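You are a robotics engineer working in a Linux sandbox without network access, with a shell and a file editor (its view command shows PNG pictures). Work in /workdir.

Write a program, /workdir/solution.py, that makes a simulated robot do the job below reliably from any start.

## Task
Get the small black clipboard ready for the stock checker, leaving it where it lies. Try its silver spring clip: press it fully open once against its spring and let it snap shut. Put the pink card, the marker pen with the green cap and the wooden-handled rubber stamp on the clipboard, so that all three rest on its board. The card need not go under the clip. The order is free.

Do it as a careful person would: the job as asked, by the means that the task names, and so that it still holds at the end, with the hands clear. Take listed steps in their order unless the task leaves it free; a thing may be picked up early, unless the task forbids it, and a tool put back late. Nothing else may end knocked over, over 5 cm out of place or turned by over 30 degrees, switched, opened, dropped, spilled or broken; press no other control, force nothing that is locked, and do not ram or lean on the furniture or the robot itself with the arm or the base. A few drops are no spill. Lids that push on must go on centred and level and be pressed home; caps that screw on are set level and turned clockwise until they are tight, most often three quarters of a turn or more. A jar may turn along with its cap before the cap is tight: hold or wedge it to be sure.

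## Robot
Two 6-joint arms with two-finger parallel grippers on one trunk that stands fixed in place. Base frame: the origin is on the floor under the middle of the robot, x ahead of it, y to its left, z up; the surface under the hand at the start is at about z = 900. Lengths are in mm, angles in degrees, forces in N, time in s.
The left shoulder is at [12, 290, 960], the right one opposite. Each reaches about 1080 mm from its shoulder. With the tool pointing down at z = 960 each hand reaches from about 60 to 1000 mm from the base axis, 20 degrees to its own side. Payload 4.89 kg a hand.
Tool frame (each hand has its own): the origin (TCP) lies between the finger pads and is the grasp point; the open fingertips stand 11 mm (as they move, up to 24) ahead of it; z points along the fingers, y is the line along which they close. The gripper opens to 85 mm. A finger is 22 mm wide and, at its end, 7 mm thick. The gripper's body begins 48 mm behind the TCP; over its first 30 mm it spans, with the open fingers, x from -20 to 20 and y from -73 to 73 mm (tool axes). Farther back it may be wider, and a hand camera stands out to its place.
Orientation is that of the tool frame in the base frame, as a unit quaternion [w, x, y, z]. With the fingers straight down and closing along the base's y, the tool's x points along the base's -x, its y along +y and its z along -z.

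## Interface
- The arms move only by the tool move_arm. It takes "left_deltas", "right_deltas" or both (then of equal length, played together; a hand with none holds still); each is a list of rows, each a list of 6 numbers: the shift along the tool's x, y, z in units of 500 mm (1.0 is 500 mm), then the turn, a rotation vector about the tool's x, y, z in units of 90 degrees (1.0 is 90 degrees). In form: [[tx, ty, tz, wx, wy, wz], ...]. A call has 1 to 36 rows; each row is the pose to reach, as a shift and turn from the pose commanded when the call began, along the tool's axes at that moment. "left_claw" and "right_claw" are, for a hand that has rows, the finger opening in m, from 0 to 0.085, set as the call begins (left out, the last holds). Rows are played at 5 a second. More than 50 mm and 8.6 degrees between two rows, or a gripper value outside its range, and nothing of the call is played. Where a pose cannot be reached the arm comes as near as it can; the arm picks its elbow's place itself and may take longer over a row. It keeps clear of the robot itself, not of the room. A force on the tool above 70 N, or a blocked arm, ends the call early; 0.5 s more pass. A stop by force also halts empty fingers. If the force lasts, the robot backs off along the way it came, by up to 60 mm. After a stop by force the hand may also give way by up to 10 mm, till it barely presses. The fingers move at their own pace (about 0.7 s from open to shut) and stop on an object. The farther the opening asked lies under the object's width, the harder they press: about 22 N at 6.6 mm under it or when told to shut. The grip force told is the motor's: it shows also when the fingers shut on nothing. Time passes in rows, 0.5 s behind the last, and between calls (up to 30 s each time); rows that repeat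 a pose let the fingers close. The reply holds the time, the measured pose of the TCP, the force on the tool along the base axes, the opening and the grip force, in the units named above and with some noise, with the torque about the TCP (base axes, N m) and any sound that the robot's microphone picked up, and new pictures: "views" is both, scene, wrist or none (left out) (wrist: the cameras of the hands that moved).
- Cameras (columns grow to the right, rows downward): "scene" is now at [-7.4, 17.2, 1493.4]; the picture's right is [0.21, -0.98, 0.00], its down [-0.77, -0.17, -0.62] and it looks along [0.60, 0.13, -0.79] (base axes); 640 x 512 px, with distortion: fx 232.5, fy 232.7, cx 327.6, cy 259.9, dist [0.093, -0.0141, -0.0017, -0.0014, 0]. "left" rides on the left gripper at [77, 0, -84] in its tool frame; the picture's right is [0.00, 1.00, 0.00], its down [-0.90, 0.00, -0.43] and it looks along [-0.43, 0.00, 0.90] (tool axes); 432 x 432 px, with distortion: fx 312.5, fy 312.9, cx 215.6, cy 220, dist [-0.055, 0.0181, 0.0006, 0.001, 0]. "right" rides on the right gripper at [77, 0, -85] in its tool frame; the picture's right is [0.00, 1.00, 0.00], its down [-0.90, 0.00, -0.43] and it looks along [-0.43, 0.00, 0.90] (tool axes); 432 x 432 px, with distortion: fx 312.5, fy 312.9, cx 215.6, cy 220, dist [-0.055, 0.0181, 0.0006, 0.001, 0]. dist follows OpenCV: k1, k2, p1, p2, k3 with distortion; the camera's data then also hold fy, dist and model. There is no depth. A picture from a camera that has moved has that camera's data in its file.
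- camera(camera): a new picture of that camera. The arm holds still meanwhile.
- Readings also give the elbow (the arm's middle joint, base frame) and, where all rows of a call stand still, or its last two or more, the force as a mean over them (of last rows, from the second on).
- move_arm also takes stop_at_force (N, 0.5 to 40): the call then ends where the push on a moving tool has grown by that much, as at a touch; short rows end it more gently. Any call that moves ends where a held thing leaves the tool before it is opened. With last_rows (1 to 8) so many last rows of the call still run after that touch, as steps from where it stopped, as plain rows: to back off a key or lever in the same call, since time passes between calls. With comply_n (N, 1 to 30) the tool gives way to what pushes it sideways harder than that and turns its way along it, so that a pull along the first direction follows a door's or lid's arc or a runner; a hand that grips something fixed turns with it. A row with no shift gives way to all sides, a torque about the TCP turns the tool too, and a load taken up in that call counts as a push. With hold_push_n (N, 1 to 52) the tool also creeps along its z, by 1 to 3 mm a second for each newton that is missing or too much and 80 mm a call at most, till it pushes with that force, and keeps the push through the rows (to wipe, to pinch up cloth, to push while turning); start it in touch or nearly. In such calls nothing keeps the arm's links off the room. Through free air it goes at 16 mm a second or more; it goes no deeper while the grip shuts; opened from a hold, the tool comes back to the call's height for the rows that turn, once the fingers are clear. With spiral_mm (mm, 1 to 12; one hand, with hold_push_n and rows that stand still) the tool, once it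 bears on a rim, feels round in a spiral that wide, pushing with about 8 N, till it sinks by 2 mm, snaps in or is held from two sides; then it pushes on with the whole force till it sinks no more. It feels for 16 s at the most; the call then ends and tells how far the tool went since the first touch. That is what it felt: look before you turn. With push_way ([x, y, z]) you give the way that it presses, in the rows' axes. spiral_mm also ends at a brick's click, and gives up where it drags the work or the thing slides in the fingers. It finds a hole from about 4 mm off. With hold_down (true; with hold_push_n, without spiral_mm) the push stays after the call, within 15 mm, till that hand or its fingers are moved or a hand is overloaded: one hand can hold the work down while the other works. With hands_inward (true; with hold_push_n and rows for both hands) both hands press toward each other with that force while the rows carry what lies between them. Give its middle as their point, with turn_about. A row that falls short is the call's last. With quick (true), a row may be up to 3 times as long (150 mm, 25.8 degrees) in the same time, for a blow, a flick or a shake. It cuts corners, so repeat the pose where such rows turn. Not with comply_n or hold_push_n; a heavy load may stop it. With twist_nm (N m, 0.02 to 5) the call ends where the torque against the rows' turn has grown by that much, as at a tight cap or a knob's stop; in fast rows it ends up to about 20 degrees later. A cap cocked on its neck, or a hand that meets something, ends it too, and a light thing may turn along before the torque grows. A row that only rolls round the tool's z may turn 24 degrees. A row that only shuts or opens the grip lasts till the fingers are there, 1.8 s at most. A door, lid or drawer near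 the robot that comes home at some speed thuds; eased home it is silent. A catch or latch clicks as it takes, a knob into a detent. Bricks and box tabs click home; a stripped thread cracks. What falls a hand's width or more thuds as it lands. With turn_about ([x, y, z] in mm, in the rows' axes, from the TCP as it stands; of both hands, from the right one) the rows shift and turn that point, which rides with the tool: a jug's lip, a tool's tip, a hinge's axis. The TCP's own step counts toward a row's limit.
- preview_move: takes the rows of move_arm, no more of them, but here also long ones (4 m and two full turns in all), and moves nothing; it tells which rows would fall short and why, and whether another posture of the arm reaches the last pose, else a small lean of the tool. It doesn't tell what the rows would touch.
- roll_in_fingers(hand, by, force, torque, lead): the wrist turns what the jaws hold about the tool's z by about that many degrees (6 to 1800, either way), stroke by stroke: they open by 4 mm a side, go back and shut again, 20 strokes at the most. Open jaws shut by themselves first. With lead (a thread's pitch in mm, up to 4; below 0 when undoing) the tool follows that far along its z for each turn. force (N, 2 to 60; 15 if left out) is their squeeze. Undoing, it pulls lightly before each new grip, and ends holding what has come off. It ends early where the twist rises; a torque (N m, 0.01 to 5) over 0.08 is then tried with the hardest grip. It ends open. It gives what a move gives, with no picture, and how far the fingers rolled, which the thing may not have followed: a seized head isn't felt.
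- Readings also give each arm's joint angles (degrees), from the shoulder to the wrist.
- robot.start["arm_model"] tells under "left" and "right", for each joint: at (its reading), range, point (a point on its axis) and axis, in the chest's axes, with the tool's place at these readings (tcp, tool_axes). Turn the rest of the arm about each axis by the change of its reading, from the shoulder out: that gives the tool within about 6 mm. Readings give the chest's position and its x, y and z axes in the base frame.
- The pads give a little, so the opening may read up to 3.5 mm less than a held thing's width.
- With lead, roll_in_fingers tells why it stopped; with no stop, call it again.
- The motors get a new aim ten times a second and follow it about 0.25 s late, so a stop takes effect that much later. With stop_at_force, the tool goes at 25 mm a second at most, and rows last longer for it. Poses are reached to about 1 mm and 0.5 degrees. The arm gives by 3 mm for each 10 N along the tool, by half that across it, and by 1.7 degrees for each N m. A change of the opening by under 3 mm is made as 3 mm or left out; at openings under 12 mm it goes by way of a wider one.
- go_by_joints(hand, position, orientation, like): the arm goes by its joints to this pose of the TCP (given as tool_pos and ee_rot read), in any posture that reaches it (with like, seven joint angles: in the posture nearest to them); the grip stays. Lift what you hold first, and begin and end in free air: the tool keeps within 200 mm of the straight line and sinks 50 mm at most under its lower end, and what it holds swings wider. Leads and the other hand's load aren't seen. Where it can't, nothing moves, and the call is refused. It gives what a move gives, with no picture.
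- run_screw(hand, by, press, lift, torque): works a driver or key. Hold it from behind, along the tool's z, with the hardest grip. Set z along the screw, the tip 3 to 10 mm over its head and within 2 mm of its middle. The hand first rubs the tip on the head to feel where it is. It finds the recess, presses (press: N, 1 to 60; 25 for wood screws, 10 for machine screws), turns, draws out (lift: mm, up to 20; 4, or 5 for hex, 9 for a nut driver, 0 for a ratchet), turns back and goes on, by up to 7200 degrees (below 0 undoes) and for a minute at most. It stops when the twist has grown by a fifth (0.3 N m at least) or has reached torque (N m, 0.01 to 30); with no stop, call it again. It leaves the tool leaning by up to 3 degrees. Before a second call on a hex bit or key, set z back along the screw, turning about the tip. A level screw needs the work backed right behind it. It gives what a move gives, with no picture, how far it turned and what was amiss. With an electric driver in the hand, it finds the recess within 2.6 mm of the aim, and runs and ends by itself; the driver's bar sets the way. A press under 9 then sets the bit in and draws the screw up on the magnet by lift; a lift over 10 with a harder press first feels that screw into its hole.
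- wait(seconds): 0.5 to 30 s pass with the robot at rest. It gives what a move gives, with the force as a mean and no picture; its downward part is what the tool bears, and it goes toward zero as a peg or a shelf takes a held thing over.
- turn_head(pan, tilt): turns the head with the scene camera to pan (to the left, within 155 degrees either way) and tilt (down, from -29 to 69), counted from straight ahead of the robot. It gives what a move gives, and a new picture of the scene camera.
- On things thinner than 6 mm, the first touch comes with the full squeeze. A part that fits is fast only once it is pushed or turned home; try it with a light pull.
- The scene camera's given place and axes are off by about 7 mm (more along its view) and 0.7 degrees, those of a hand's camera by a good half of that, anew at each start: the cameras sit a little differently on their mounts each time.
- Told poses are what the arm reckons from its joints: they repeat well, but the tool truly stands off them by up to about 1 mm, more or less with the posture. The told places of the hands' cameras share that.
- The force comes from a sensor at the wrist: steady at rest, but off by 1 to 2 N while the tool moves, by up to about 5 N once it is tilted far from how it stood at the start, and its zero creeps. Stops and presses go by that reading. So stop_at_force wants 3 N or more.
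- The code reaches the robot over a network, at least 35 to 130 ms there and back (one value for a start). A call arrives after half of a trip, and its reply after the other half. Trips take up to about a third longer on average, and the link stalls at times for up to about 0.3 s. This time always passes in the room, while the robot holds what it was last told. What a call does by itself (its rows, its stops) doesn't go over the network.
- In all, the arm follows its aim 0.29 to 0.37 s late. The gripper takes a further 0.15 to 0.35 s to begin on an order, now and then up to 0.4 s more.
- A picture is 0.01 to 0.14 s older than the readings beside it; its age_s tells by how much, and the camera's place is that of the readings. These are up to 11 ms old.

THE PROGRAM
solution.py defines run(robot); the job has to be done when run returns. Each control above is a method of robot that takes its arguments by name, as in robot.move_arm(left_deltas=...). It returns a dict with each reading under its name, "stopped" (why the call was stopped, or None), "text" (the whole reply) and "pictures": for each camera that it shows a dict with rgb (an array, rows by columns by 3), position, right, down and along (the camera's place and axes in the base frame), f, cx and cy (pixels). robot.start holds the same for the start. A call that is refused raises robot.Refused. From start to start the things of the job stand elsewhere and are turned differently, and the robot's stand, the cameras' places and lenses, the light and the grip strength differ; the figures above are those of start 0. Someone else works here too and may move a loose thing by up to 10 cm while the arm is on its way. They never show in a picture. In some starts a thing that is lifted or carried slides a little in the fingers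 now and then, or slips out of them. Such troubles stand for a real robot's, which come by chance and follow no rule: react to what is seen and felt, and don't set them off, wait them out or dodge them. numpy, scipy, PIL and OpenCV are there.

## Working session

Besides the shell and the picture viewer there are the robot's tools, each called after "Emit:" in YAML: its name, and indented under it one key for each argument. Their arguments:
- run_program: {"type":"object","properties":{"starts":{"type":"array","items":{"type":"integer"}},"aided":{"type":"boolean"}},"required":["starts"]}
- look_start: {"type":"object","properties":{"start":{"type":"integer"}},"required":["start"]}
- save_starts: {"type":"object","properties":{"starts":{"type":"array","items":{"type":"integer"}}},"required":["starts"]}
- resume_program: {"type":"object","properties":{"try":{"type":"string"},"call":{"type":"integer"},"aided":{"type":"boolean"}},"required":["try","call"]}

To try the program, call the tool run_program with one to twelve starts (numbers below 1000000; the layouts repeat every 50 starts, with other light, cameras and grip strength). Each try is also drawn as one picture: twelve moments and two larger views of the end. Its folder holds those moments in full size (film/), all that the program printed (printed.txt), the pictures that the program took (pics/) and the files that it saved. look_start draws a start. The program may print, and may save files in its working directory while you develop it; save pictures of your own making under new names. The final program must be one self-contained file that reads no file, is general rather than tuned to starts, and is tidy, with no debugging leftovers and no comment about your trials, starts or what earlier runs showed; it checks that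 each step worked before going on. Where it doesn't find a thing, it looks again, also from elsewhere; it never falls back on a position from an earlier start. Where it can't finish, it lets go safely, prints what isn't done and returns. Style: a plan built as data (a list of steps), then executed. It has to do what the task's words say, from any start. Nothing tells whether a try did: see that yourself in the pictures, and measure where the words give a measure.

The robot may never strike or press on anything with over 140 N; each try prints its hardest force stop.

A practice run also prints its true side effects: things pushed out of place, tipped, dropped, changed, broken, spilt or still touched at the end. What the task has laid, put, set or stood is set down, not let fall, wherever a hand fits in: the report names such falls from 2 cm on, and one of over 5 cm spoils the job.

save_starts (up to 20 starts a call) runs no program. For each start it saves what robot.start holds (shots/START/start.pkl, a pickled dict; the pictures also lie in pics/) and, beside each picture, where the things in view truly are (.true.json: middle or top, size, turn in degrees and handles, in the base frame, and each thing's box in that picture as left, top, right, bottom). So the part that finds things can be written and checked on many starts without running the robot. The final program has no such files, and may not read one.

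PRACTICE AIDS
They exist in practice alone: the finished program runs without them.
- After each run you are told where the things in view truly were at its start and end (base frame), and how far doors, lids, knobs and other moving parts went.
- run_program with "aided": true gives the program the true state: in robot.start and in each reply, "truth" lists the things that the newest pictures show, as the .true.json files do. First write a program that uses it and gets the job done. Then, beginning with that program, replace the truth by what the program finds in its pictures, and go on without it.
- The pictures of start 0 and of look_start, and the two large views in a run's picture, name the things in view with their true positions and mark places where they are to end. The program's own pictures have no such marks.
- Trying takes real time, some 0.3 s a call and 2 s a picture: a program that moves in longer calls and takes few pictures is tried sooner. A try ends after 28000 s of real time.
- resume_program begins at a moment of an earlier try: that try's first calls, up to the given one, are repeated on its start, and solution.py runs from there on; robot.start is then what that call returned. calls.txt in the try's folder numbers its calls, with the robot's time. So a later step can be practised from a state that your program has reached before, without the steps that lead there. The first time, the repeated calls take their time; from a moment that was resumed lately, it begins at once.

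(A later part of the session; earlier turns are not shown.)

```bash
cd /workdir && cat src/d_job.py
```

```text
# ---------------------------------------------------------------- what is known of the bench

ALIKE = 0.5                     # the likeness from which a thing counts as seen


class Job:
    """The two arms, where things were last seen, and what is left to do."""

    def __init__(self, robot):
        self.robot, self.palette = robot, Palette()
        self.left, self.right = Arm(robot, "left"), Arm(robot, "right")
        self.edge = None        # a Spot on the bench's front edge, heading into the bench
        self.seen = {}          # thing -> Spot
        self.views = []         # the two pictures in which a thing was last measured
        self.attempt = 0        # how often the present step has been tried before
        self.clip_tried, self.missing = False, [CARD, MARKER, STAMP]

    def take(self, arm):
        """Have the other arm make room for this one."""
        (self.left if arm is self.right else self.right).park()
        return arm

    def survey(self):
        self.left.park()
        self.right.park()
        return View(self.robot.turn_head(pan=0, tilt=42)["pictures"]["scene"], self.palette)

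    def on_board(self, spot, margin=0):
        if CLIPBOARD not in self.seen:
            return False
        along, across, _ = self.seen[CLIPBOARD].local(spot.middle)
        return abs(along) < 100 - margin and abs(across) < 55 - margin

    def sightings(self, view, thing, around, radius, least, count=4):
        """Spots on the bench or the board where the view may show the thing, the best first."""
        found = []
        for likeness, spot in view.find(thing, BENCH, around, radius, count):
            if thing is not CLIPBOARD and self.on_board(spot):
                spot = fit([view], thing, replace(spot, z=BOARD_TOP))
                likeness = view.likeness(thing, spot)
            if likeness > least and -15 < self.edge.local(spot.middle)[0] < 680:
                found.append((likeness, spot))
        return [spot for _, spot in sorted(found, key=lambda entry: -entry[0])]

    def places_to_look(self, thing):
        """Where it was last seen, then what the head makes out, then all over the bench."""
        if thing in self.seen:
            yield self.seen[thing].middle
        middle = np.array([self.edge.x + 320, 0, BENCH])
        for spot in self.sightings(self.survey(), thing, middle, 620, 0.3, 12)[:4]:
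            yield spot.middle
        for y, depth in product((400, 150, -100, -350), (110, 330, 520)):
            yield np.array([self.edge.x + depth, y, BENCH])

    def look_for(self, thing, point, arm=None):
        """Measure a thing that lies near the point, in two hand pictures from different sides."""
        if arm is None or abs(point[1] - arm.base[1]) > 680:
            arm = self.left if point[1] > 0 else self.right
        self.take(arm)
        side = -25 if self.attempt % 2 else 25
        for _ in range(3):
            yaw = 0 if thing is CLIPBOARD else np.clip(arm.outward(point), -30, 30)
            try:
                first = arm.look_at(point, yaw + side)
                found = self.sightings(first, thing, point, 220, ALIKE - 0.1)
                if not found:
                    break
                point, aimed = found[0].middle, apart(found[0].middle, point) < 60
                if aimed:
                    self.views = [first, arm.look_at(point, yaw - side, lean=15)]
                    spot = self.measure(thing, found[0])
                    if spot:
                        return spot
                    side = -side
            except OutOfSight:
                break
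        return None

    def measure(self, thing, guess):
        """The spot on which the last two views agree, if there is one; it may lie on top of something low."""
        def likeness(shape, place):
            return min(view.likeness(shape, place) for view in self.views)

        spot, bar = fit(self.views, thing, guess), ALIKE
        if thing not in (CARD, CLIPBOARD):
            free = fit(self.views, thing, spot, free_height=True)
            spot = free if 7 < free.z - spot.z < 40 else spot
        if thing in RIVAL:
            for place in self.sightings(self.views[0], RIVAL[thing], spot.middle, 60, ALIKE - 0.1)[:2]:
                bar = max(bar, likeness(RIVAL[thing], fit(self.views, RIVAL[thing], place)))
        if likeness(thing, spot) < bar:
            return None
        self.seen[thing] = spot
        return spot

    def locate(self, thing, arm=None):
        for point in self.places_to_look(thing):
            spot = self.look_for(thing, point, arm)
            if spot:
                return spot
        self.seen.pop(thing, None)
        raise Trouble(f"the {thing.name} is nowhere to be seen")

    def confirm(self, arm, thing, spot, tolerance):
        """One more picture from where the hand is now: the thing must still be at its spot."""
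        view = arm.picture()
        now = fit([view], thing, spot)
        if apart(now.middle, spot.middle) > tolerance or view.likeness(thing, now) < ALIKE - 0.15:
            raise Trouble(f"the {thing.name} is no longer where it was")
        return replace(now, yaw=spot.yaw + wrap(now.yaw - spot.yaw, thing.period))

    def free_spot(self, arm, wish, room, stray):
        """The point within `stray` mm of `wish` that best combines being near with `room` mm of bare bench."""
        view = self.take(arm).look_at(wish, arm.outward(wish) / 2, distance=380)
        points = grid(wish, 240, 4, BENCH)
        bare = np.maximum(view.sample("bench", points), view.sample("pink", points))
        bare = (cv2.medianBlur(bare, 5) > 0.4) & (self.edge.local(points)[..., 0] > 0)
        space = 4 * cv2.distanceTransform(np.pad(bare, 1).astype(np.uint8), cv2.DIST_L2, 5)[1:-1, 1:-1]
        distance = np.linalg.norm(points - wish, axis=-1)
        merit = np.where(distance < stray, 10 * np.minimum(space, room) - distance, -np.inf)
        best = np.unravel_index(np.argmax(merit), merit.shape)
        if space[best] < 0.55 * room:
            raise Trouble("there is no free place on the bench")
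        return points[best]

    def let_go(self):
        """After trouble: set down what is held, open the fingers and get both hands clear."""
        self.left.reading = self.right.reading = self.robot.wait(seconds=0.5)
        for arm in (self.left, self.right):
            if arm.holding:
                with suppress(Trouble, self.robot.Refused):
                    arm.shift((BENCH - arm.position[2]) * Z, pace=3, touch=4)
            with suppress(Trouble, self.robot.Refused):
                if 0.5 < arm.gap < 36 and arm.read("grasp_force") > 5:
                    arm.grip(arm.gap + 12)
                arm.holding = False
                if arm.lies_level:
                    arm.shift(-45 * heading(bearing(arm.axes[:, 2])), pace=10)
            with suppress(Trouble, self.robot.Refused):
                stand_wrist_up(self) if arm.lies_level else arm.rise()


# ---------------------------------------------------------------- getting one's bearings

def front_edge(view, guess, span):
    """The straight line near the guess where lit bench gives way to the dark below it."""
    depths = np.arange(-span - 10, span + 70, 1.0)
    strip = np.stack(np.meshgrid(depths, np.arange(-150, 151, 6.0), [0.0], indexing="ij"), axis=-1)[:, :, 0]
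    lines = []
    for yaw in np.arange(-10, 10.1, 0.5):
        points = guess.moved(yaw=yaw).place(strip)
        light, bench, seen = (view.sample(layer, points) for layer in ("light", "bench", "seen"))
        step = np.clip(light[8:] - light[:-8], -0.5, 1) * (seen[8:] * seen[:-8] > 0.99)
        behind = np.array([bench[row + 8:row + 68].mean() for row in range(len(step) - 60)])
        merit = step.mean(axis=1)[:len(behind)] * behind
        row = np.argmax(cv2.blur(merit, (1, 5)))
        lines.append((merit[row], guess.moved(yaw=yaw).moved(depths[row + 4])))
    merit, line = max(lines, key=lambda entry: entry[0])
    if merit < 0.1:
        raise Trouble("the bench's edge is not to be seen")
    return line


def find_edge(job):
    """Roughly with the head's camera, then closely with the right hand's."""
    rough = front_edge(job.survey(), Spot(450.0, 60.0 * job.attempt - 150, BENCH), 200)
    view = job.right.look_at(rough.place([80, 0, 0]), 0, lean=-10, distance=300)
    job.edge = front_edge(view, rough, 70)
    job.left.look_limit = job.right.look_limit = job.edge.x + 410


def learn_camera(job, side, thing):
    """Work out how a hand camera really sits, from pictures of one thing taken from many sides."""
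    arm = getattr(job, side)
    spot = job.locate(thing, arm)
    views, outward = list(job.views), np.clip(arm.outward(spot.middle), -20, 20)
    for swing, lean, aside, distance in ((-80, -10, 0, 260), (-45, 20, 80, 260), (0, 0, 0, 400),
                                         (45, 20, -80, 260), (80, -10, 0, 260)):
        aim = spot.middle + aside * heading(outward + swing + 90)
        views.append(job.take(arm).look_at(aim, outward + swing, lean, distance))
    ends = np.array([[-40, 0, thing.blob[0][2]], [40, 0, thing.blob[0][2]]])
    fits = [(view, fit([view], thing, spot, free_height=thing is CARD)) for view in views]
    marks = [(view.shot, view.project(here.place(ends))) for view, here in fits if view.likeness(thing, here) > ALIKE]
    if len(marks) < 6:
        raise Trouble(f"the {thing.name} is missing from some pictures")

    def misses(values):
        points = spot.moved(values[6], values[7], 0, values[8]).place(ends)
        pixels = [Camera(shot, values[:6]).project(points) - mark for shot, mark in marks]
        return np.r_[np.ravel(pixels) / 0.5, values[:6] / [3, 3, 7, 0.3, 0.3, 0.3]]

    result = least_squares(misses, np.zeros(9))
    if np.abs(result.fun[:-6]).max() > 12:
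        raise Trouble(f"the pictures of the {thing.name} do not agree")
    arm.mount = result.x[:6]


def locate_board(job):
    board = job.locate(CLIPBOARD, job.right)
    if abs(board.yaw) > 60:
        raise Trouble("the board's open end does not face the robot")
    return board


# ---------------------------------------------------------------- the clip

def try_clip(job):
    """Push the clip's lever down to its stop with the shut fingers, then whip them away."""
    board = locate_board(job)
    arm, axes = job.take(job.right), attitude(board.yaw, 10)

    def fingers_at(height):
        return board.place([92, 0, height]) - axes @ [11, 0, fingertip(0)], axes

    arm.travel(*fingers_at(42), gap=0)
    touched = arm.move(fingers_at(20), pace=2, touch=3)
    top = arm.position[2]
    if not touched or not fingers_at(23)[0][2] < top < fingers_at(37)[0][2]:
        raise Trouble("the clip's lever is not where it was seen")
    arm.press(16)
    for _ in range(8):
        before = arm.position[2]
        arm.press(3)
        push, at_stop = arm.read("wrist_force")[2], before - arm.position[2] < 0.4
        if at_stop and push > 22 or push > 45:
            break
    stroke = top - arm.position[2]
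    arm.play([(arm.position - 120 * axes[:, 2], axes)] * 3, quick=True)
    if not (at_stop and 5 < stroke < 15):
        raise Trouble("the clip did not open fully")
    job.clip_tried = True


# ---------------------------------------------------------------- the card

OVERHANG = 40.0                 # how far the card is drawn out over the bench's edge
CARD_SLOT = (-56.0, -18.0)      # the card's middle on the board
PINCH_Y, PINCH_YAW = -140.0, 4.0                # here the level right hand passes clear of the trunk
TURNOVER = np.array([400.0, -200.0, 1120.0])    # here it has room to change its posture


def rubbing_path(start, end, yaw, swing):
    """Poses from start to end. A card turns only while it slides, so small loops lengthen the way as needed."""
    radius, way = 11, abs(swing) * 4
    loops = np.ceil(way / (2 * np.pi * radius)) if way > apart(start, end) + 10 else 0
    return [(start + share * (end - start) + radius * (X - heading(360 * loops * share)), attitude(yaw + share * swing))
            for share in np.linspace(0, 1, int(18 * loops) + 2)[1:]]


def slide_card(job, card, goal, gap, twist=0, ahead=0):
    """Press two fingertips on the card, `ahead` of its middle and twisted against it, and draw it to the goal."""
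    arm, axes = job.take(job.right), attitude(card.yaw + twist)
    touch = card.place([ahead, 0, CARD_THICKNESS + fingertip(gap)])
    arm.travel(touch + 45 * Z, axes, gap=gap)
    job.confirm(arm, CARD, card, 5)
    if not arm.move((touch + 12 * Z, axes), pace=5, touch=3) and not arm.move((touch - 15 * Z, axes), pace=2, touch=3):
        raise Trouble("the fingers did not meet the card")
    if arm.position[2] > touch[2] + 14:
        raise Trouble("the fingers met something above the card")
    arm.press(7)
    job.seen[CARD] = goal
    end = at_height(goal.place([ahead, 0, 0]), arm.position[2])
    arm.move(*rubbing_path(arm.position, end, card.yaw + twist, goal.yaw - card.yaw), pace=4.5, spin=2)
    arm.shift(30 * Z, pace=8)


def draw_card_out(job, card):
    """Bring the card to the bench's edge in front of the board, end on and partly over the edge."""
    edge = job.edge
    wish = edge.place([80, PINCH_Y - edge.y, 0])
    ready = Spot(*job.free_spot(job.right, wish, 76, 25), PINCH_YAW)
    goal = ready.moved(CARD_LENGTH / 2 - OVERHANG - edge.local(ready.middle)[0])
    for _ in range(6):
        card = replace(card, yaw=goal.yaw + wrap(card.yaw - goal.yaw, 180))
        deep, aside, _ = goal.local(card.middle)
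        askew = card.yaw - goal.yaw
        if -5 < deep < 10 and abs(aside) < 20 and abs(askew) < 5:
            return card
        if deep > 5 and abs(aside) < 25 and abs(askew) < deep / 5.5:
            slide_card(job, card, goal, 45, ahead=22)                   # by the part that stays on the bench
        else:
            slide_card(job, card, ready, 85, twist=-90 if askew > -15 else 90)      # with the best purchase
        card = job.locate(CARD, job.right)
    raise Trouble("the card would not come to the bench's edge")


def stand_wrist_up(job):
    """From the level posture back to the usual one."""
    arm = job.right
    arm.move((at_height(arm.position, BENCH + 150), arm.axes), (TURNOVER, attitude(0, 90, 90)), pace=30)
    arm.change_posture(TURNOVER + 50 * X, attitude(0), arm.model["at"])


def pinch_card(job, card):
    """Take the overhanging end by its faces, with the hand level."""
    arm, axes = job.right, attitude(card.yaw, 90, 90)
    end = card.place([-CARD_LENGTH / 2, 0, CARD_THICKNESS / 2 + 0.5])
    before = end - 45 * axes[:, 2]
    arm.travel(TURNOVER + 50 * X, attitude(0), gap=24)
    arm.change_posture(TURNOVER, attitude(0, 90, 90), WRIST_ON_TOP)
    arm.move((at_height(before, BENCH + 150), axes), (before, axes), pace=25)
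    if arm.move((end, axes), pace=4, touch=6):
        raise Trouble("the fingers met something before the card")
    arm.grip(0)
    if not 1 < arm.gap < 5:
        raise Trouble("the card is not between the fingers")
< truncated lines 307-344 >
..., z):
        return at_height(spot.place([-CARD_LENGTH / 2 - 11 - room, 0, 0]), z), attitude(spot.yaw)

    arm.travel(*behind(card, 12, low + 30), gap=gap)
    if not arm.move(behind(card, 12, low - 10), pace=2, touch=3) or arm.position[2] > low + 5:
        raise Trouble("the fingers found no bare bench behind the card")
    low = arm.position[2]
    arm.move(behind(card, 0, low), behind(slot, 0, low), pace=5, spin=2, hold_push_n=4)
    job.seen[CARD] = slot
    arm.move(behind(slot, 12, low + 4), pace=6)


def lay_card(job):
    slot = locate_board(job).moved(*CARD_SLOT, BOARD_TOP - BENCH)

    def lies_short(card):
        """With one end on the board, about in line with the slot but short of it."""
        return (slot.local(card.middle)[0] < -8 and abs(wrap(card.yaw - slot.yaw, 180)) < 35
                and any(job.on_board(card.moved(end), margin=5) for end in (-CARD_LENGTH / 2, CARD_LENGTH / 2)))

    card = job.locate(CARD, job.right)
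    if not job.on_board(card) and not lies_short(card):
        pinch_card(job, draw_card_out(job, card))
        ease_card_down(job, slot)
        stand_wrist_up(job)
        card = job.locate(CARD, job.right)
    if lies_short(card):
        push_card_on(job, card, slot)
        card = job.locate(CARD, job.right)
    if not job.on_board(card, margin=20):
        raise Trouble("the card is not well on the board")


# ---------------------------------------------------------------- the marker and the stamp

LANE = 110.0                    # things are carried across the bench this far behind its edge
RELAY = {MARKER: 60.0, STAMP: -95.0}    # where they change hands: so far left of the board's open end
MARKER_END = 47.0               # over the board the marker is held this far from its middle


@dataclass(frozen=True, eq=False)
class Hold:
    """A way to hold a thing, in the thing's own axes."""
    point: np.ndarray
    yaw: float
    lean: float
    width: float

    def pose(self, spot):
        return spot.place(self.point), attitude(spot.yaw + self.yaw, self.lean)

    def hover(self, spot):
        position, axes = self.pose(spot)
        return position - 60 * axes[:, 2], axes

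    def workable(self, arm, *spots):
        return all(arm.can_reach(self.hover(spot), self.pose(spot), self.pose(spot.moved(up=40))) for spot in spots)

    def clutter(self, view, spot):
        """The share of the room for the fingers, on both sides of the thing, that is not bare bench."""
        sides = np.array([0, 3, 6, 9, 12, 20, 28, 36]) + self.width / 2 + 8
        beside = box((-12, -6, 0, 6, 12), np.r_[-sides, sides], [0]) @ turn(Z, self.yaw).T
        return 1 - np.mean(view.sample("bench", spot.place(beside + at_height(self.point, 0))[None]))


def stamp_hold(yaw, lean):
    """By the knob, which lies well within the pads."""
    return Hold(KNOB_HEIGHT * Z - 3 * attitude(yaw, lean)[:, 2], yaw, lean, KNOB_WIDTH)


def marker_hold(job, marker, ahead):
    """Across the marker, `ahead` of its middle as the hand faces, the fingertips just clear of what is below."""
    yaw = 0 if abs(marker.yaw) < 125 else -180 * np.sign(marker.yaw)
    point = ahead * heading(yaw)
    juts_out = job.on_board(marker, margin=-50) and not job.on_board(marker.moved(*point), margin=-28)
    below = BENCH - marker.z if juts_out else 0
    return Hold(point + (below + 3.2 + fingertip(MARKER_WIDTH)) * Z, yaw, 0, MARKER_WIDTH)


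def pick(job, arm, thing, spot, hold):
    """Take a thing, checking from just above it and again with the fingers round it that it is still there."""
    job.take(arm).travel(*hold.hover(spot), gap=hold.width + 20)
    spot = job.confirm(arm, thing, spot, 15)
    if arm.move(hold.hover(spot), hold.pose(spot), pace=5, touch=5):
        if np.linalg.norm(arm.position - hold.pose(spot)[0]) > 7:
            raise Trouble(f"the fingers met something on the way to the {thing.name}")
        arm.shift(3 * Z)
    job.confirm(arm, thing, spot, 6)
    arm.grip(0)
    if abs(arm.gap - hold.width) > 5:
        raise Trouble(f"the fingers did not get the {thing.name}")
    arm.holding = True
    return spot


def carry(job, arm, thing, hold, route, clearance):
    """Take the held thing along the route, `clearance` above the bench, and set it down by feel at its end."""
    start, goal = route[0], route[-1]
    height = max(BENCH + clearance, start.z + 14)
    position, axes = hold.pose(goal)
    try:
        arm.move(hold.pose(replace(start, z=height)), pace=8)
        arm.move(*(hold.pose(replace(spot, z=height)) for spot in route[1:]), pace=22, spin=5)
        if not arm.move((position - 10 * Z, axes), pace=2, touch=5):
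            raise Trouble(f"the {thing.name} did not come to rest")
    finally:
        job.seen[thing] = Spot(*at_height(arm.position, goal.z), goal.yaw)
    arm.grip(arm.gap + 12)
    job.seen[thing] = goal
    arm.shift(40 * Z, pace=8)
    arm.rise()


def front_of_board(job):
    """How far along the bench's edge the board's open end lies."""
    return job.edge.local(job.seen[CLIPBOARD].place([-100, 0, 0]))[1]


def way_to_lane(job, arm, start):
    """How far along the edge to join the lane, so that the way there leads over the barest bench."""
    depth, across, _ = job.edge.local(start.middle)
    if depth < LANE + 110:
        return across
    view = arm.look_at(job.edge.place([(depth + LANE) / 2, across, 0]), 0, distance=380)

    def clutter(aside):
        strip = box(np.linspace(LANE + 80, depth - 25, 30), np.arange(-48, 49, 4), [0])
        strip[:, 1] += across + aside * (depth - strip[:, 0]) / (depth - LANE)
        return 1 - np.mean(view.sample("bench", job.edge.place(strip)[None])) + abs(aside) / 2000

    return across + min(range(-100, 151, 25), key=clutter)


def lane_route(job, start, joining, end):
    """From start to end by the lane along the front of the bench, where the thing is also turned."""
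    leaving = job.edge.local(end.middle)[1]
    if apart(start.middle, end.middle) < 150:
        return [start, replace(start, yaw=(start.yaw + end.yaw) / 2), end]
    lane = [Spot(*job.edge.place([LANE, joining + share * (leaving - joining), 0]),
                 start.yaw + share * (end.yaw - start.yaw)) for share in (0, 0.45, 0.9)]
    return [start] + lane + [end]


def move_to_relay(job, thing, spot):
    """Set a thing down on bare bench in front of the clipboard, where the right hand can take it freely."""
    arm, above = job.left if spot.y > -150 else job.right, job.views[0]
    if thing is STAMP:
        holds = [stamp_hold(arm.outward(spot.middle) - spot.yaw, lean) for lean in range(0, 60, 5)]
    else:
        holds = sorted((marker_hold(job, spot, ahead) for ahead in (0, 20, -20, 52, -52)),
                       key=lambda hold: hold.clutter(above, spot) + abs(hold.point[0]) / 300)
        holds = holds[max(job.attempt - 2, 0) % len(holds):]
    point = job.free_spot(arm, job.edge.place([100, front_of_board(job) + RELAY[thing], 0]), 80, 60)
    joining = way_to_lane(job, arm, spot)
    for hold in holds:
        goal = Spot(*point, arm.outward(point) - hold.yaw)
        if hold.workable(arm, spot, goal):
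            spot = pick(job, arm, thing, spot, hold)
            carry(job, arm, thing, hold, lane_route(job, spot, joining, goal), 36)
            return locate_upright(job, thing, job.right)
    raise Trouble(f"the {thing.name} is out of reach")


def stand_up(job, fallen):
    """Take the fallen stamp by its knob with the hand leaning one way, and set it down leaning the other."""
    def by_knob(knob, yaw, lean):
        return Hold(knob - 14 * attitude(yaw, lean)[:, 2], yaw, lean, KNOB_WIDTH)

    arms = sorted((job.left, job.right), key=lambda arm: apart(arm.base, fallen.middle))
    point = job.free_spot(arms[0], job.edge.place([100, job.edge.local(fallen.middle)[1], 0]), 70, 200)
    for skew, arm, lean in product((0, 15, -15), arms, (45, 35)):
        lying, standing = by_knob(np.array([23, 0, 17.5]), skew, -lean), by_knob(KNOB_HEIGHT * Z, -90, 90 - lean)
        facing = np.clip(fallen.yaw + skew, arm.outward(point) - 30, arm.outward(point) + 30)
        over, goal = Spot(*point, facing - skew).moved(-23, 0, 30), Spot(*point, facing + 90)
        if lying.workable(arm, fallen, over) and standing.workable(arm, goal):
            fallen = pick(job, arm, FALLEN_STAMP, fallen, lying)
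            over = replace(over, z=max(over.z, fallen.z + 14))
            try:
                halfway = Spot(*(at_height(fallen.middle, over.z) + over.middle) / 2, (fallen.yaw + over.yaw) / 2)
                arm.move(*map(lying.pose, (replace(fallen, z=over.z), halfway, over)), pace=12, spin=5)
            finally:
                job.seen[STAMP] = Spot(*at_height(arm.position, BENCH))
            return carry(job, arm, STAMP, standing, [goal, goal], 25)
    raise Trouble("the fallen stamp is out of reach")


def locate_upright(job, thing, arm=None):
    """Where the thing rests; if trouble has left the stamp lying on its side, it is stood up first."""
    for point in job.places_to_look(thing):
        spot = job.look_for(thing, point, arm)
        if spot:
            return spot
        fallen = thing is STAMP and job.look_for(FALLEN_STAMP, point, arm)
        if fallen:
            stand_up(job, fallen)
            return job.locate(STAMP)
    raise Trouble(f"the {thing.name} is nowhere to be seen")


def bring_over(job, thing):
    """The left hand cannot reach the board: it brings a thing that lies on its side over to the right hand."""
    spot = locate_upright(job, thing)
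    if job.edge.local(spot.middle)[1] > front_of_board(job) + RELAY[thing] + 70 and not job.on_board(spot):
        return move_to_relay(job, thing, spot)
    return spot


def card_corner(job):
    """How far the card reaches along the board and to its left, or will once it lies there."""
    board = job.seen[CLIPBOARD]
    card = job.seen[CARD] if CARD in job.seen and job.on_board(job.seen[CARD]) else board.moved(*CARD_SLOT)
    return board.local(card.place(CARD.parts[0][1])).max(axis=0)[:2]


def stamp_room(job):
    """From where to where along the board the stamp may stand: between card and clip, else wholly on the card."""
    far = card_corner(job)[0]
    return (max(far + 1, 0), JAW_EDGE) if JAW_EDGE - far > 31 else (far - 50, far - 2)


def slot_for(job, thing):
    """The thing's place on the board: the marker's is beside the card, the stamp's crosswise beyond it."""
    if thing is MARKER:
        return job.seen[CLIPBOARD].moved(-27, np.clip(card_corner(job)[1] + 12, 31, 37), BOARD_TOP - BENCH)
    return job.seen[CLIPBOARD].moved(np.mean(stamp_room(job)), -18, BOARD_TOP - BENCH, 90)


def well_placed(job, thing, spot):
    """In its slot; once that has been tried for three times, anywhere well on the board will do."""
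    slot = slot_for(job, thing)
    along, across, _ = np.abs(slot.local(spot.middle))
    if thing is MARKER:
        in_slot = along < 12 and across < 4.5 and abs(wrap(spot.yaw - slot.yaw, 180)) < 5
    else:
        foot, (near, far) = job.seen[CLIPBOARD].local(spot.place(STAMP_PARTS[0]))[:, 0], stamp_room(job)
        in_slot = along < 10 and near < foot.min() and foot.max() < far
    return in_slot or job.attempt >= 3 and job.on_board(spot, margin=12)


def board_hold(job, thing, spot):
    """The hold in which the thing can go into its slot with the hand clear of all around, and that slot."""
    slot = slot_for(job, thing)
    if thing is STAMP:
        return stamp_hold(0, 0), replace(slot, yaw=spot.yaw + wrap(slot.yaw - spot.yaw, 180))
    hold = marker_hold(job, spot, MARKER_END)
    return hold, replace(slot, yaw=slot.yaw - hold.yaw)


def put_on_board(job, thing):
    arm, spot = job.right, bring_over(job, thing)
    if well_placed(job, thing, spot):
        return
    hold, goal = board_hold(job, thing, spot)
    cramped = thing is MARKER and hold.clutter(job.views[0], spot) > 0.3
    nearly_there = job.on_board(spot) and job.seen[CLIPBOARD].local(spot.middle)[0] > -45
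    if not nearly_there and (cramped or not hold.workable(arm, spot)):
        spot = move_to_relay(job, thing, spot)
    board = locate_board(job)
    hold, goal = board_hold(job, thing, spot)
    if not hold.workable(arm, spot, goal):
        raise Trouble(f"the {thing.name}'s place is out of reach")
    spot = pick(job, arm, thing, spot, hold)
    route = [spot, goal]
    if board.local(spot.middle)[0] < -130:
        entry = Spot(*board.place([-185, board.local(goal.middle)[1], 0]), goal.yaw)
        route = lane_route(job, spot, job.edge.local(spot.middle)[1], entry) + [goal]
    carry(job, arm, thing, hold, route, 38 if thing is MARKER else 30)
    if not well_placed(job, thing, locate_upright(job, thing, arm)):
        raise Trouble(f"the {thing.name} is not in its place on the board")


def check_board(job):
    """See that all three rest on the board, and put back any that does not."""
    def rests_on_board(thing):
        spot = job.measure(thing, job.seen[thing]) if thing in job.seen else None
        return spot is not None and job.on_board(spot, margin=8)

    locate_board(job)
    job.missing = [thing for thing in (CARD, MARKER, STAMP) if not rests_on_board(thing)]
    for thing in list(job.missing):
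        lay_card(job) if thing is CARD else put_on_board(job, thing)
        job.missing.remove(thing)


# ---------------------------------------------------------------- the plan

@dataclass(frozen=True)
class Step:
    name: str
    action: object
    arguments: tuple = ()
    tries: int = 6
    vital: bool = False         # no later step can do without it


PLAN = [
    Step("find the bench's edge", find_edge, tries=3, vital=True),
    Step("learn the left camera", learn_camera, ("left", MARKER), tries=3),
    Step("learn the right camera", learn_camera, ("right", CARD), tries=3),
    Step("find the clipboard", locate_board, tries=2, vital=True),
    Step("try the clip", try_clip, tries=3),
    Step("lay the card on the board", lay_card),
    Step("bring the stamp over", bring_over, (STAMP,)),
    Step("put the marker on the board", put_on_board, (MARKER,)),
    Step("put the stamp on the board", put_on_board, (STAMP,)),
    Step("check the board", check_board, tries=3),
]


def perform(job, step):
    for job.attempt in range(step.tries):
        try:
            step.action(job, *step.arguments)
            return True
        except (Trouble, job.robot.Refused) as trouble:
            print(f"{step.name}: {trouble}")
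            job.let_go()
    return False


def run(robot):
    job = Job(robot)
    for step in PLAN:
        if not perform(job, step) and step.vital:
            break
    for arm in (job.left, job.right):
        with suppress(Trouble, robot.Refused):
            arm.park()
    undone = [f"the {thing.name} is not on the board" for thing in job.missing]
    undone += [] if job.clip_tried else ["the clip has not been tried"]
    print("Not done: " + "; ".join(undone) if undone else "The clipboard is ready.")
```

```bash
cd /workdir && sed -n 300,348p src/d_job.py; cat src/c_arm.py
```

```text
    arm.change_posture(TURNOVER, attitude(0, 90, 90), WRIST_ON_TOP)
    arm.move((at_height(before, BENCH + 150), axes), (before, axes), pace=25)
    if arm.move((end, axes), pace=4, touch=6):
        raise Trouble("the fingers met something before the card")
    arm.grip(0)
    if not 1 < arm.gap < 5:
        raise Trouble("the card is not between the fingers")
    arm.holding = True
    arm.move((end + 12 * Z, axes), pace=5)


def ease_card_down(job, slot):
    """Set the card's far end on the board, then lower the near end on the under finger and draw that away."""
    arm, gap = job.right, 18

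    def tilted(pitch):
        return attitude(slot.yaw, 90 - pitch, 90)

    def far_end_at(along, height):
        return slot.place([CARD_LENGTH / 2 + along, 0, height]) - CARD_LENGTH * tilted(22)[:, 2], tilted(22)

    def under_tip_at(along, height, pitch):
        tip = slot.place([along - CARD_LENGTH / 2, 0, height])
        return tip - tilted(pitch) @ [0, -gap / 2, fingertip(gap)], tilted(pitch)

    over_bench = at_height(arm.position + 75 * arm.axes[:, 2], far_end_at(0, 10)[0][2])
    try:
        arm.move((over_bench, attitude(bearing(arm.axes[:, 2]), 68, 90)), far_end_at(-125, 10), far_end_at(0, 10),
                 pace=15, spin=4)
    finally:
        job.seen[CARD] = Spot(*at_height(arm.position + 55 * arm.axes[:, 2], BENCH), slot.yaw)
    arm.move(far_end_at(0, 1.8), pace=3, touch=5)
    arm.grip(gap)
    arm.move(under_tip_at(19.5, 23, 30), under_tip_at(11.5, 12, 38), under_tip_at(5.5, 5, 46),
             under_tip_at(-2.5, 2, 48), under_tip_at(-20, 2, 48), pace=3, spin=2.5)
    arm.move(under_tip_at(-45, 40, 48), pace=15)


def push_card_on(job, card, slot):
    """Shove a card that lies only partly on the board into its slot, both fingertips against its near end."""
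    arm, gap = job.take(job.right), 36
    card = replace(card, yaw=slot.yaw + wrap(card.yaw - slot.yaw, 180))
    low = BENCH + fingertip(gap)

    def behind(spot, room, z):
        return at_height(spot.place([-CARD_LENGTH / 2 - 11 - room, 0, 0]), z), attitude(spot.yaw)

    arm.travel(*behind(card, 12, low + 30), gap=gap)
    if not arm.move(behind(card, 12, low - 10), pace=2, touch=3) or arm.position[2] > low + 5:
# ---------------------------------------------------------------- the arms

CAMERA_AT = np.array([77.0, 0.0, -84.5])        # a hand camera's place in tool axes
SIGHT_LINE = turn(Y, -17) @ Z                   # its line of sight that passes well clear of the fingers
CLEAR_HEIGHT = BENCH + 165                      # the TCP travels no lower between tasks
JOINTS = [0, 1, 3, 4, 5, 6]                     # the readings that belong to real joints
WRIST_ON_TOP = [45, 0, 0, 130, 40, -135, -90]   # posture in which the right hand can lie level, low down


class Arm:
    """One arm with its gripper and camera. A pose is a pair: TCP position, tool axes."""

    def __init__(self, robot, side):
        self.robot, self.side, self.reading = robot, side, robot.start
        self.model = robot.start["arm_model"][side]
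        self.chest = np.array(robot.start["chest position"])
        self.base = self.chest + self.model["point"][0]
        self.parking = np.array([400.0, 1.15 * self.base[1], 1160.0])
        self.mount, self.palette = np.zeros(6), Palette()
        self.look_limit = np.inf                # the greatest x at which the hand takes pictures
        self.holding = False

    def read(self, name):
        return self.reading[f"{self.side}_{name}"]

    @property
    def position(self):
        return np.array(self.read("tool_pos"), float)

    @property
    def axes(self):
        w, x, y, z = self.read("ee_rot")
        return Rotation.from_quat([x, y, z, w]).as_matrix()

    @property
    def gap(self):
        return self.read("finger_gap")

    @property
    def lies_level(self):
        """Whether the wrist is turned over, as in WRIST_ON_TOP."""
        return self.read("joint angles")[5] < 0

    def outward(self, point):
        return bearing(point - self.base)

    def can_reach(self, *poses):
        """Whether the arm, in its usual posture, gets to these poses with some room to spare."""
        start, limits = np.array(self.model["at"], float), np.array(self.model["range"], float)[JOINTS]
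        points, ways = self.chest + self.model["point"], np.array(self.model["axis"])

        def miss(angles, position, axes):
            place, frame = self.chest + self.model["tcp"], np.array(self.model["tool_axes"]).T
            for joint, angle in zip(JOINTS[::-1], angles[::-1]):
                swing = turn(ways[joint], angle - start[joint])
                place, frame = points[joint] + swing @ (place - points[joint]), swing @ frame
            return np.r_[place - position, 200 * (frame - axes).ravel()]

        spare = np.array([3, 3, 18, 3, 3, 3])
        bounds = (limits[:, 0] + spare, limits[:, 1] - 3)
        seed = np.clip(start[JOINTS], bounds[0] + 1, bounds[1] - 1)
        return all(least_squares(miss, seed, bounds=bounds, args=pose, max_nfev=30).cost < 1 for pose in poses)

    def play(self, poses, gap=None, **options):
        """One call of move_arm, a row for each pose; gives the reason if it was stopped."""
        position, axes = self.position, self.axes
        options[f"{self.side}_deltas"] = [
            np.r_[(p - position) @ axes / 500, Rotation.from_matrix(axes.T @ a).as_rotvec(degrees=True) / 90].tolist()
            for p, a in poses]
        if gap is not None:
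            options[f"{self.side}_claw"] = gap / 1000
        self.reading = self.robot.move_arm(**options)
        return self.reading["stopped"]

    def rows(self, poses, pace, spin):
        rows, position, axes = [], self.position, self.axes
        for goal, goal_axes in poses:
            swing = Rotation.from_matrix(axes.T @ goal_axes).as_rotvec(degrees=True)
            count = int(max(np.linalg.norm(goal - position) / pace, np.linalg.norm(swing) / spin)) + 1
            rows += [(position + (goal - position) * share, axes @ turn(swing, share))
                     for share in np.arange(1, count + 1) / count]
            position, axes = goal, goal_axes
        return rows + rows[-1:]

    def move(self, *poses, pace=40, spin=7, gap=None, touch=None, **options):
        """Go through the poses at `pace` mm a row. With `touch` (N), tell whether a touch ended the move."""
        rows = self.rows(poses, pace, spin)
        if touch:
            options["stop_at_force"] = touch
        for first in range(0, len(rows), 36):
            batch = rows[first:first + 36]
            stopped = self.play(batch, gap, **options)
            if stopped and touch and "as much as was asked" in stopped:
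                return True
            if stopped and "left the tool" in stopped and not self.holding:
                return self.move(poses[-1], pace=pace, spin=spin, touch=touch, **options)
            if self.holding and (self.gap < 1 or stopped and "left the tool" in stopped):
                self.holding = False
                raise Trouble("it slipped out of the fingers")
            if stopped:
                raise Trouble(f"the {self.side} arm was {stopped}")
            if np.linalg.norm(self.position - batch[-1][0]) > 10:
                raise Trouble(f"the {self.side} arm fell short")
        return False

    def shift(self, offset, **options):
        return self.move((self.position + offset, self.axes), **options)

    def press(self, depth):
        """Aim this much lower; against something firm the arm's give turns that into a steady push."""
        stopped = self.play([(self.position - depth * Z, self.axes)] * 3)
        if stopped:
            raise Trouble(f"the {self.side} arm was {stopped}")

    def grip(self, gap):
        self.holding = False
        self.play([(self.position, self.axes)] * 6, gap)

    def rise(self):
        if self.position[2] < CLEAR_HEIGHT - 5:
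            top = at_height(self.position, CLEAR_HEIGHT)
            inwards = -heading(self.outward(top))
            backs = [back for back in (0, 20, 40) if self.can_reach((top + back * inwards, self.axes))] + [60]
            self.move((top + backs[0] * inwards, self.axes), pace=25)

    def travel(self, position, axes, gap=None):
        """Go to a pose over everything on the bench, never turning the long way round."""
        self.rise()
        over = at_height(position, max(position[2], CLEAR_HEIGHT))
        poses = [(over, axes)]
        if np.dot(self.axes[:, 1], axes[:, 1]) < -0.5:
            poses.insert(0, ((self.position + over) / 2, attitude(0, 20)))
        self.move(*poses, gap=gap)
        if position[2] < CLEAR_HEIGHT - 1 and self.move((position, axes), pace=10, touch=8):
            raise Trouble(f"the {self.side} hand met something on its way down")

    def park(self):
        if np.linalg.norm(self.position - self.parking) > 20:
            self.travel(self.parking, attitude(0), gap=85)

    def change_posture(self, position, axes, like):
        x, y, z, w = Rotation.from_matrix(axes).as_quat().tolist()
        self.reading = self.robot.go_by_joints(hand=self.side, position=position.tolist(),
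                                               orientation=[w, x, y, z], like=list(like))
        if np.linalg.norm(self.position - position) > 12:
            raise Trouble(f"the {self.side} arm did not change its posture")

    def picture(self):
        hidden = [part @ self.axes.T + self.position for part in gripper_parts(self.gap)]
        return View(self.robot.camera(camera=self.side)["pictures"][self.side], self.palette, self.mount, hidden)

    def look_at(self, point, yaw, lean=-5, distance=260):
        """Picture of a point from the bearing yaw, with the tool leaned further if it must be to get there."""
        outward = self.outward(point)
        for more, swing in product(range(0, 60, 10), (yaw, (yaw + outward) / 2)):
            axes = attitude(swing, lean + more)
            sight = axes @ SIGHT_LINE
            touching = point - axes @ CAMERA_AT
            pose = touching - sight * max(distance, (CLEAR_HEIGHT - touching[2]) / -sight[2]), axes
            if pose[0][0] < self.look_limit and self.can_reach(pose):
                self.travel(*pose, gap=85)
                return self.picture()
        raise OutOfSight(f"the {self.side} hand cannot look there")
```

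```bash
cd /workdir && cat src/a_geometry.py src/b_vision.py
```

```text
"""Get the clipboard ready: try its clip, then lay the card, the marker and the stamp on its board.

Lengths are in mm, angles in degrees and forces in N, all in the robot's base frame.
The job is the list PLAN at the end of this file; run() works through it.
"""
from contextlib import suppress
from dataclasses import dataclass, replace
from itertools import product

import cv2
import numpy as np
from scipy.optimize import least_squares
from scipy.spatial.transform import Rotation

BENCH = 900.0                   # height of the bench top
BOARD_TOP = BENCH + 12.0        # height of the clipboard's board
X, Y, Z = np.eye(3)


class Trouble(Exception):
    """A step did not go as it should; it may be tried again after a new look."""


class OutOfSight(Trouble):
    """A hand cannot bring its camera to bear on a point."""


# ---------------------------------------------------------------- geometry

def turn(axis, degrees):
    return Rotation.from_rotvec(np.asarray(axis, float) * np.radians(degrees)).as_matrix()


def wrap(degrees, period=360):
    return (degrees + period / 2) % period - period / 2


def heading(degrees):
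    return turn(Z, degrees) @ X


def bearing(vector):
    return np.degrees(np.arctan2(vector[1], vector[0]))


def at_height(point, z):
    return np.array([point[0], point[1], z], float)


def apart(a, b):
    """Level distance between two points."""
    return np.hypot(a[0] - b[0], a[1] - b[1])


def attitude(yaw, lean=0, roll=0):
    """Tool axes: fingers down, leaned towards the bearing yaw, then rolled about themselves."""
    return turn(Z, yaw) @ turn(Y, 180 - lean) @ turn(Z, roll)


def fingertip(gap):
    """How far the fingertips stand ahead of the TCP at this opening."""
    return np.sqrt(57.5 ** 2 - (gap / 2 - 5.6) ** 2) - 33.2


@dataclass(frozen=True)
class Spot:
    """Where a thing rests: the middle of its footprint and the bearing of its long side."""
    x: float
    y: float
    z: float
    yaw: float = 0.0

    @property
    def middle(self):
        return np.array([self.x, self.y, self.z])

    def place(self, points):
        return np.asarray(points, float) @ turn(Z, self.yaw).T + self.middle

    def local(self, points):
        return (np.asarray(points, float) - self.middle) @ turn(Z, self.yaw)

    def moved(self, along=0, across=0, up=0, yaw=0):
        return Spot(*self.place([along, across, up]), self.yaw + yaw)


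def box(xs, ys, zs):
    return np.array(list(product(xs, ys, zs)), float)


def lathe(profile):
    """Points on a body turned about z, from its (radius, height) profile."""
    return np.array([radius * heading(a) + height * Z for radius, height in profile for a in range(0, 360, 20)])


# ---------------------------------------------------------------- the things

@dataclass(frozen=True, eq=False)
class Thing:
    """A thing as convex parts, each with the colour layer that it shows in."""
    name: str
    parts: tuple
    period: int                 # the turn after which it looks the same
    blob: tuple                 # a point amid the first part's colour, and the radius of that patch


def marker_part(radius, start, end):
    return lathe([(radius, start), (radius, end)]) @ turn(Y, 90).T + 8.7 * Z


CARD_LENGTH, CARD_WIDTH, CARD_THICKNESS = 127.0, 76.0, 2.0
KNOB_HEIGHT, KNOB_WIDTH, MARKER_WIDTH = 61.0, 31.0, 16.5
JAW_EDGE = 48.0                 # from the board's middle to the clip's jaw
STAMP_PARTS = (np.vstack([box((-30.3, 30.3), (-13.8, 13.8), (3, 15.5)), box((-27, 27), (-10.5, 10.5), (0, 19.3))]),
               lathe([(7.5, 19), (8.5, 35)]),
               lathe([(8.5, 35), (12, 45.5), (14.5, 54), (15.7, 61), (12.3, 68), (5.5, 73), (0, 76)]))

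CARD = Thing("card", (("pink", box((-63.5, 63.5), (-38, 38), (0, 2))),), 180, (2 * Z, 35))
MARKER = Thing("marker", (("green", marker_part(9, -70, -25)), ("white", marker_part(8.3, -25, 70))),
               360, (-47.5 * X + 9 * Z, 9))
STAMP = Thing("stamp", tuple(("stamp", part) for part in STAMP_PARTS), 180, (15 * Z, 18))
FALLEN_STAMP = Thing("fallen stamp", tuple(("fallen", part[:, [2, 0, 1]] + [-38, 0, 14.5]) for part in STAMP_PARTS),
                     360, (20 * X + 16 * Z, 14))
CLIPBOARD = Thing("clipboard", (("board", box((-99.5, 99.5), (-54.5, 54.5), (2, 11))),
                                ("board", np.vstack([box([78], (-20, 20), [23]), box([99], (-20, 20), [31])]))),
                  360, (12 * Z, 50))
RIVAL = {STAMP: FALLEN_STAMP, FALLEN_STAMP: STAMP}      # shapes that may be taken for each other


# ---------------------------------------------------------------- seeing

def ramp(values, zero, one):
    return np.clip((values - zero) / (one - zero), 0, 1)


class Palette:
    """Tells materials apart in one camera's pictures, by their colour against the bench's wood."""

    def __init__(self):
        self.share, self.hue, self.light = -1.0, None, None

    def against_wood(self, rgb):
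        """Brightness and two hues of each pixel, less the wood's as the picture with the most wood showed them."""
        smooth = cv2.GaussianBlur(rgb.astype(np.float32), (0, 0), 1.0) + 4
        red, green, blue = np.moveaxis(np.log(smooth), 2, 0)
        light, yellow, glaring = np.log(smooth.mean(axis=2)), green - blue, smooth[..., 0] > 250
        ruddy = red - green - 0.5 * yellow

        def matching(hue):
            return (np.abs(yellow - hue[0]) < 0.08) & (np.abs(ruddy - hue[1]) < 0.02)

        wood = (yellow > 0.17) & (yellow < 0.8) & (np.abs(ruddy) < 0.2)
        wood = wood if (wood & ~glaring).any() else ~wood
        bright = min(np.percentile(light[wood], 70), np.percentile(light[wood & ~glaring], 90))
        wood &= (light >= bright) & ~glaring
        hue = np.median(yellow[wood]), np.median(ruddy[wood])
        share = np.mean(matching(hue) & ~glaring)
        if share > self.share:
            self.share, self.hue, self.light = share, hue, np.median(light[wood])
        wood = matching(self.hue) | glaring & (yellow > 0.17)
        level = np.percentile(light[wood], 80) if wood.mean() > 0.1 else self.light
        ruddy = ruddy - self.hue[1]
        return light - level, yellow - self.hue[0], np.where(glaring, np.maximum(ruddy, 0), ruddy)

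    def layers(self, rgb):
        """How much each pixel looks like each material, from 0 to 1."""
        light, yellow, ruddy = self.against_wood(rgb)
        woody = ramp(yellow, -0.26, -0.14) * ramp(yellow, 0.34, 0.24)
        grey = ramp(yellow, -0.1, -0.28) * ramp(np.abs(ruddy - 0.03), 0.25, 0.15)
        white = grey * ramp(light, -1.0, -0.55)
        pink = ramp(ruddy, 0.1, 0.3) * ramp(yellow, -0.18, -0.42)
        green = ramp(ruddy, -0.15, -0.65)
        dark = ramp(light, -0.45, -0.85) * ramp(yellow, -0.02, -0.25) * ramp(np.abs(ruddy), 0.35, 0.2)
        brown = woody * ramp(ruddy + 0.03 * light, 0.025, 0.068) * ramp(ruddy, 0.3, 0.2) * ramp(light, -1.6, -1.2)
        rubber = ramp(ruddy, 0.15, 0.3) * ramp(yellow, -0.4, -0.25) * ramp(light, -0.4, -0.65)
        return {"light": light, "grey": grey, "white": white, "dark": dark, "pink": pink, "green": green,
                "bench": woody * ramp(ruddy, 0.08, 0.04) * ramp(ruddy, -0.2, -0.12) * ramp(light, -1.2, -0.9),
                "stamp": np.maximum(brown, 0.4 * white),                                # it has a white label
                "fallen": np.max([brown, rubber, 0.5 * white], axis=0),                 # its rubber face shows
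                "board": np.maximum(dark, 0.5 * np.max([pink, green, grey, brown], axis=0))}    # it may be loaded


def gripper_parts(gap):
    """Rough convex parts of the gripper in tool axes."""
    half, tip = gap / 2, fingertip(gap)
    finger = box((-13, 13), (half - 2, half + 13), (tip - 40, tip + 2))
    links = np.vstack([box((-16, 16), (half - 2, half + 34), [tip - 36]), box((-22, 22), (8, 75), [-56])])
    palm = box((-24, 24), (-40, 40), (-56, -47))
    return [finger, links, finger * [1, -1, 1], links * [1, -1, 1], palm]


class Camera:
    """The geometry of one picture; mount is the camera's shift and turn from its told place."""

    def __init__(self, shot, mount=np.zeros(6)):
        told = np.column_stack([shot["right"], shot["down"], shot["along"]])
        self.origin = np.asarray(shot["position"]) + told @ mount[:3]
        self.axes = told @ Rotation.from_rotvec(mount[3:], degrees=True).as_matrix()
        self.focal = np.array([shot["f"], shot.get("fy", shot["f"])])
        self.centre = np.array([shot["cx"], shot["cy"]])
        self.distortion = shot.get("dist", np.zeros(5))

    def project(self, points):
        local = (points - self.origin) @ self.axes
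        depth = np.maximum(local[..., 2], 1.0)
        x, y = np.clip(local[..., 0] / depth, -1.7, 1.7), np.clip(local[..., 1] / depth, -1.7, 1.7)
        k1, k2, p1, p2, k3 = self.distortion
        r2 = np.minimum(x * x + y * y, 3.0)
        gain = 1 + r2 * (k1 + r2 * (k2 + r2 * k3))
        return self.centre + self.focal * np.stack([x * gain + 2 * p1 * x * y + p2 * (r2 + 2 * x * x),
                                                    y * gain + 2 * p2 * x * y + p1 * (r2 + 2 * y * y)], axis=-1)


def paint(canvas, pixels, value):
    hull = cv2.convexHull(np.round(pixels * 16).astype(np.int32))
    cv2.fillConvexPoly(canvas, hull, value, cv2.LINE_AA, 4)


class View(Camera):
    """One picture, with the means to find things in it."""

    def __init__(self, shot, palette, mount=np.zeros(6), hidden=()):
        super().__init__(shot, mount)
        self.shot = shot
        self.layers = palette.layers(shot["rgb"])
        seen = np.full(shot["rgb"].shape[:2], 255, np.uint8)
        for part in hidden:
            paint(seen, self.project(part), 0)
        self.layers["seen"] = (seen == 255).astype(np.float32)

    def sample(self, layer, points):
        """A layer's values at a grid of points; zero where they are out of sight."""
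        image = (self.layers[layer] * self.layers["seen"]).astype(np.float32)
        return cv2.remap(image, self.project(points).astype(np.float32), None, cv2.INTER_LINEAR)

    def outline(self, thing, spot, margin=0):
        """The window that the thing would fill, and the share of each pixel in each of its layers."""
        parts = [(layer, self.project(spot.place(points))) for layer, points in thing.parts]
        pixels = np.vstack([part for _, part in parts])
        size = self.layers["seen"].shape[::-1]
        low = np.clip(pixels.min(axis=0) - margin - 2, 0, np.subtract(size, 1)).astype(int)
        high = np.clip(pixels.max(axis=0) + margin + 3, low + 1, size).astype(int)
        shares = {layer: np.zeros((high - low)[::-1], np.uint8) for layer, _ in parts}
        for (layer, part), (name, share) in product(parts, shares.items()):
            paint(share, part - low, 255 if name == layer else 0)
        window = np.s_[low[1]:high[1], low[0]:high[0]]
        return window, {name: share * self.layers["seen"][window] / 255 for name, share in shares.items()}

    def support(self, thing, spot):
        """Pixels that speak for the thing being there, less those that speak against it."""
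        window, shares = self.outline(thing, spot)
        return sum(np.sum(share * (2 * self.layers[name][window] - 1)) for name, share in shares.items())

    def likeness(self, thing, spot):
        """From 0 to 1: how well the thing's colours fill its outline and stop at it."""
        points = spot.place(np.vstack([points for _, points in thing.parts]))
        if np.mean(self.sample("seen", points[None])) < 0.45:
            return 0.0
        rim = int(np.clip(7 * self.focal[0] / np.linalg.norm(spot.middle - self.origin), 2, 12))
        window, shares = self.outline(thing, spot, 2 * rim)
        whole = (sum(shares.values()) > 0.3).astype(np.uint8)
        around = cv2.dilate(whole, np.ones((2 * rim + 3,) * 2, np.uint8)) - cv2.dilate(whole, np.ones((3, 3), np.uint8))

        def mean(name, weights):
            return float(np.sum(self.layers[name][window] * weights) / (np.sum(weights) + 1e-6))

        around = around * self.layers["seen"][window]
        if thing is CLIPBOARD:
            signs = (1.4 * (mean("dark", whole) + mean("pink", whole)), 2.5 * mean("bench", around),
                     self.clip_likeness(spot))
            return min(signs) - mean("dark", around) - mean("bench", whole)
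        return min(mean(name, share) for name, share in shares.items()) - mean(thing.parts[0][0], around)

    def clip_likeness(self, board):
        """How far the clip's place, where nothing hides it, is grey and brighter than the board beside it."""
        clip = board.place(box(range(54, 75, 4), range(-25, 26, 5), [18]))[None]
        beside = board.place(box(range(60, 91, 5), (-46, -42, 42, 46), [12]))[None]
        grey = self.sample("grey", clip)
        contrast = ramp(self.sample("light", clip) - np.percentile(self.sample("light", beside), 30), 0.2, 0.8)
        return float(np.sum(contrast * grey) / max(np.sum(grey), 0.3 * grey.size))

    def blobs(self, thing, level, around, radius, count):
        """Points near `around` where a patch of the thing's main colour stands out."""
        anchor, size = thing.blob
        step = max(size / 5, 2.5)
        points = grid(around, radius + 2 * size, step, level + anchor[2])
        layer = thing.parts[0][0]
        colour = self.sample("dark" if layer == "board" else layer, points)
        strength = (cv2.GaussianBlur(colour, (0, 0), 0.6 * size / step)
                    - cv2.GaussianBlur(colour, (0, 0), 1.8 * size / step))
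        peaks = (strength == cv2.dilate(strength, np.ones((11, 11), np.uint8))) & (strength > 0.1)
        peaks &= np.linalg.norm(points[..., :2] - around[:2], axis=-1) < radius + np.hypot(*anchor[:2])
        return points[peaks][np.argsort(-strength[peaks])][:count]

    def find(self, thing, level, around, radius, count=4):
        """(likeness, spot) of what may be the thing resting at this level, the best first."""
        found = []
        for point in self.blobs(thing, level, around, radius, count):
            guesses = [Spot(*point, yaw).moved(*-thing.blob[0]) for yaw in range(0, thing.period, 12)]
            spot = fit([self], thing, max(guesses, key=lambda guess: self.support(thing, guess)))
            if thing is CLIPBOARD:
                spot = fit([self], thing, max(spot, spot.moved(yaw=180), key=self.clip_likeness))
            found.append((self.likeness(thing, spot), spot))
        return sorted(found, key=lambda entry: -entry[0])


def grid(around, radius, step, z):
    """Level square of points: x grows with the row, y with the column."""
    span = np.arange(-radius, radius + step, step)
    xs, ys = np.meshgrid(around[0] + span, around[1] + span, indexing="ij")
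    return np.stack([xs, ys, np.full_like(xs, z)], axis=-1)


def fit(views, thing, spot, free_height=False):
    """Shift and turn the thing, in ever finer steps, until its outline suits the views best."""
    def support(candidate):
        return sum(view.support(thing, candidate) for view in views)

    ways = [(1, 0, 0, 0), (0, 1, 0, 0), (0, 0, 0, 1), (0, 0.8, 0, 1), (0, -0.8, 0, 1)]
    if free_height:
        sight = spot.local(np.mean([view.origin for view in views], axis=0))
        ways.append((*sight / sight[2], 0))
    best = support(spot)
    for step in (8, 4, 2, 1, 0.5, 0.25):
        for _ in range(12):
            before = best
            for way, sign in product(ways, (step, -step)):
                candidate = spot.moved(*np.multiply(way, sign))
                value = support(candidate)
                if value > best:
                    best, spot = value, candidate
            if best == before:
                break
    return replace(spot, yaw=wrap(spot.yaw, thing.period))
```

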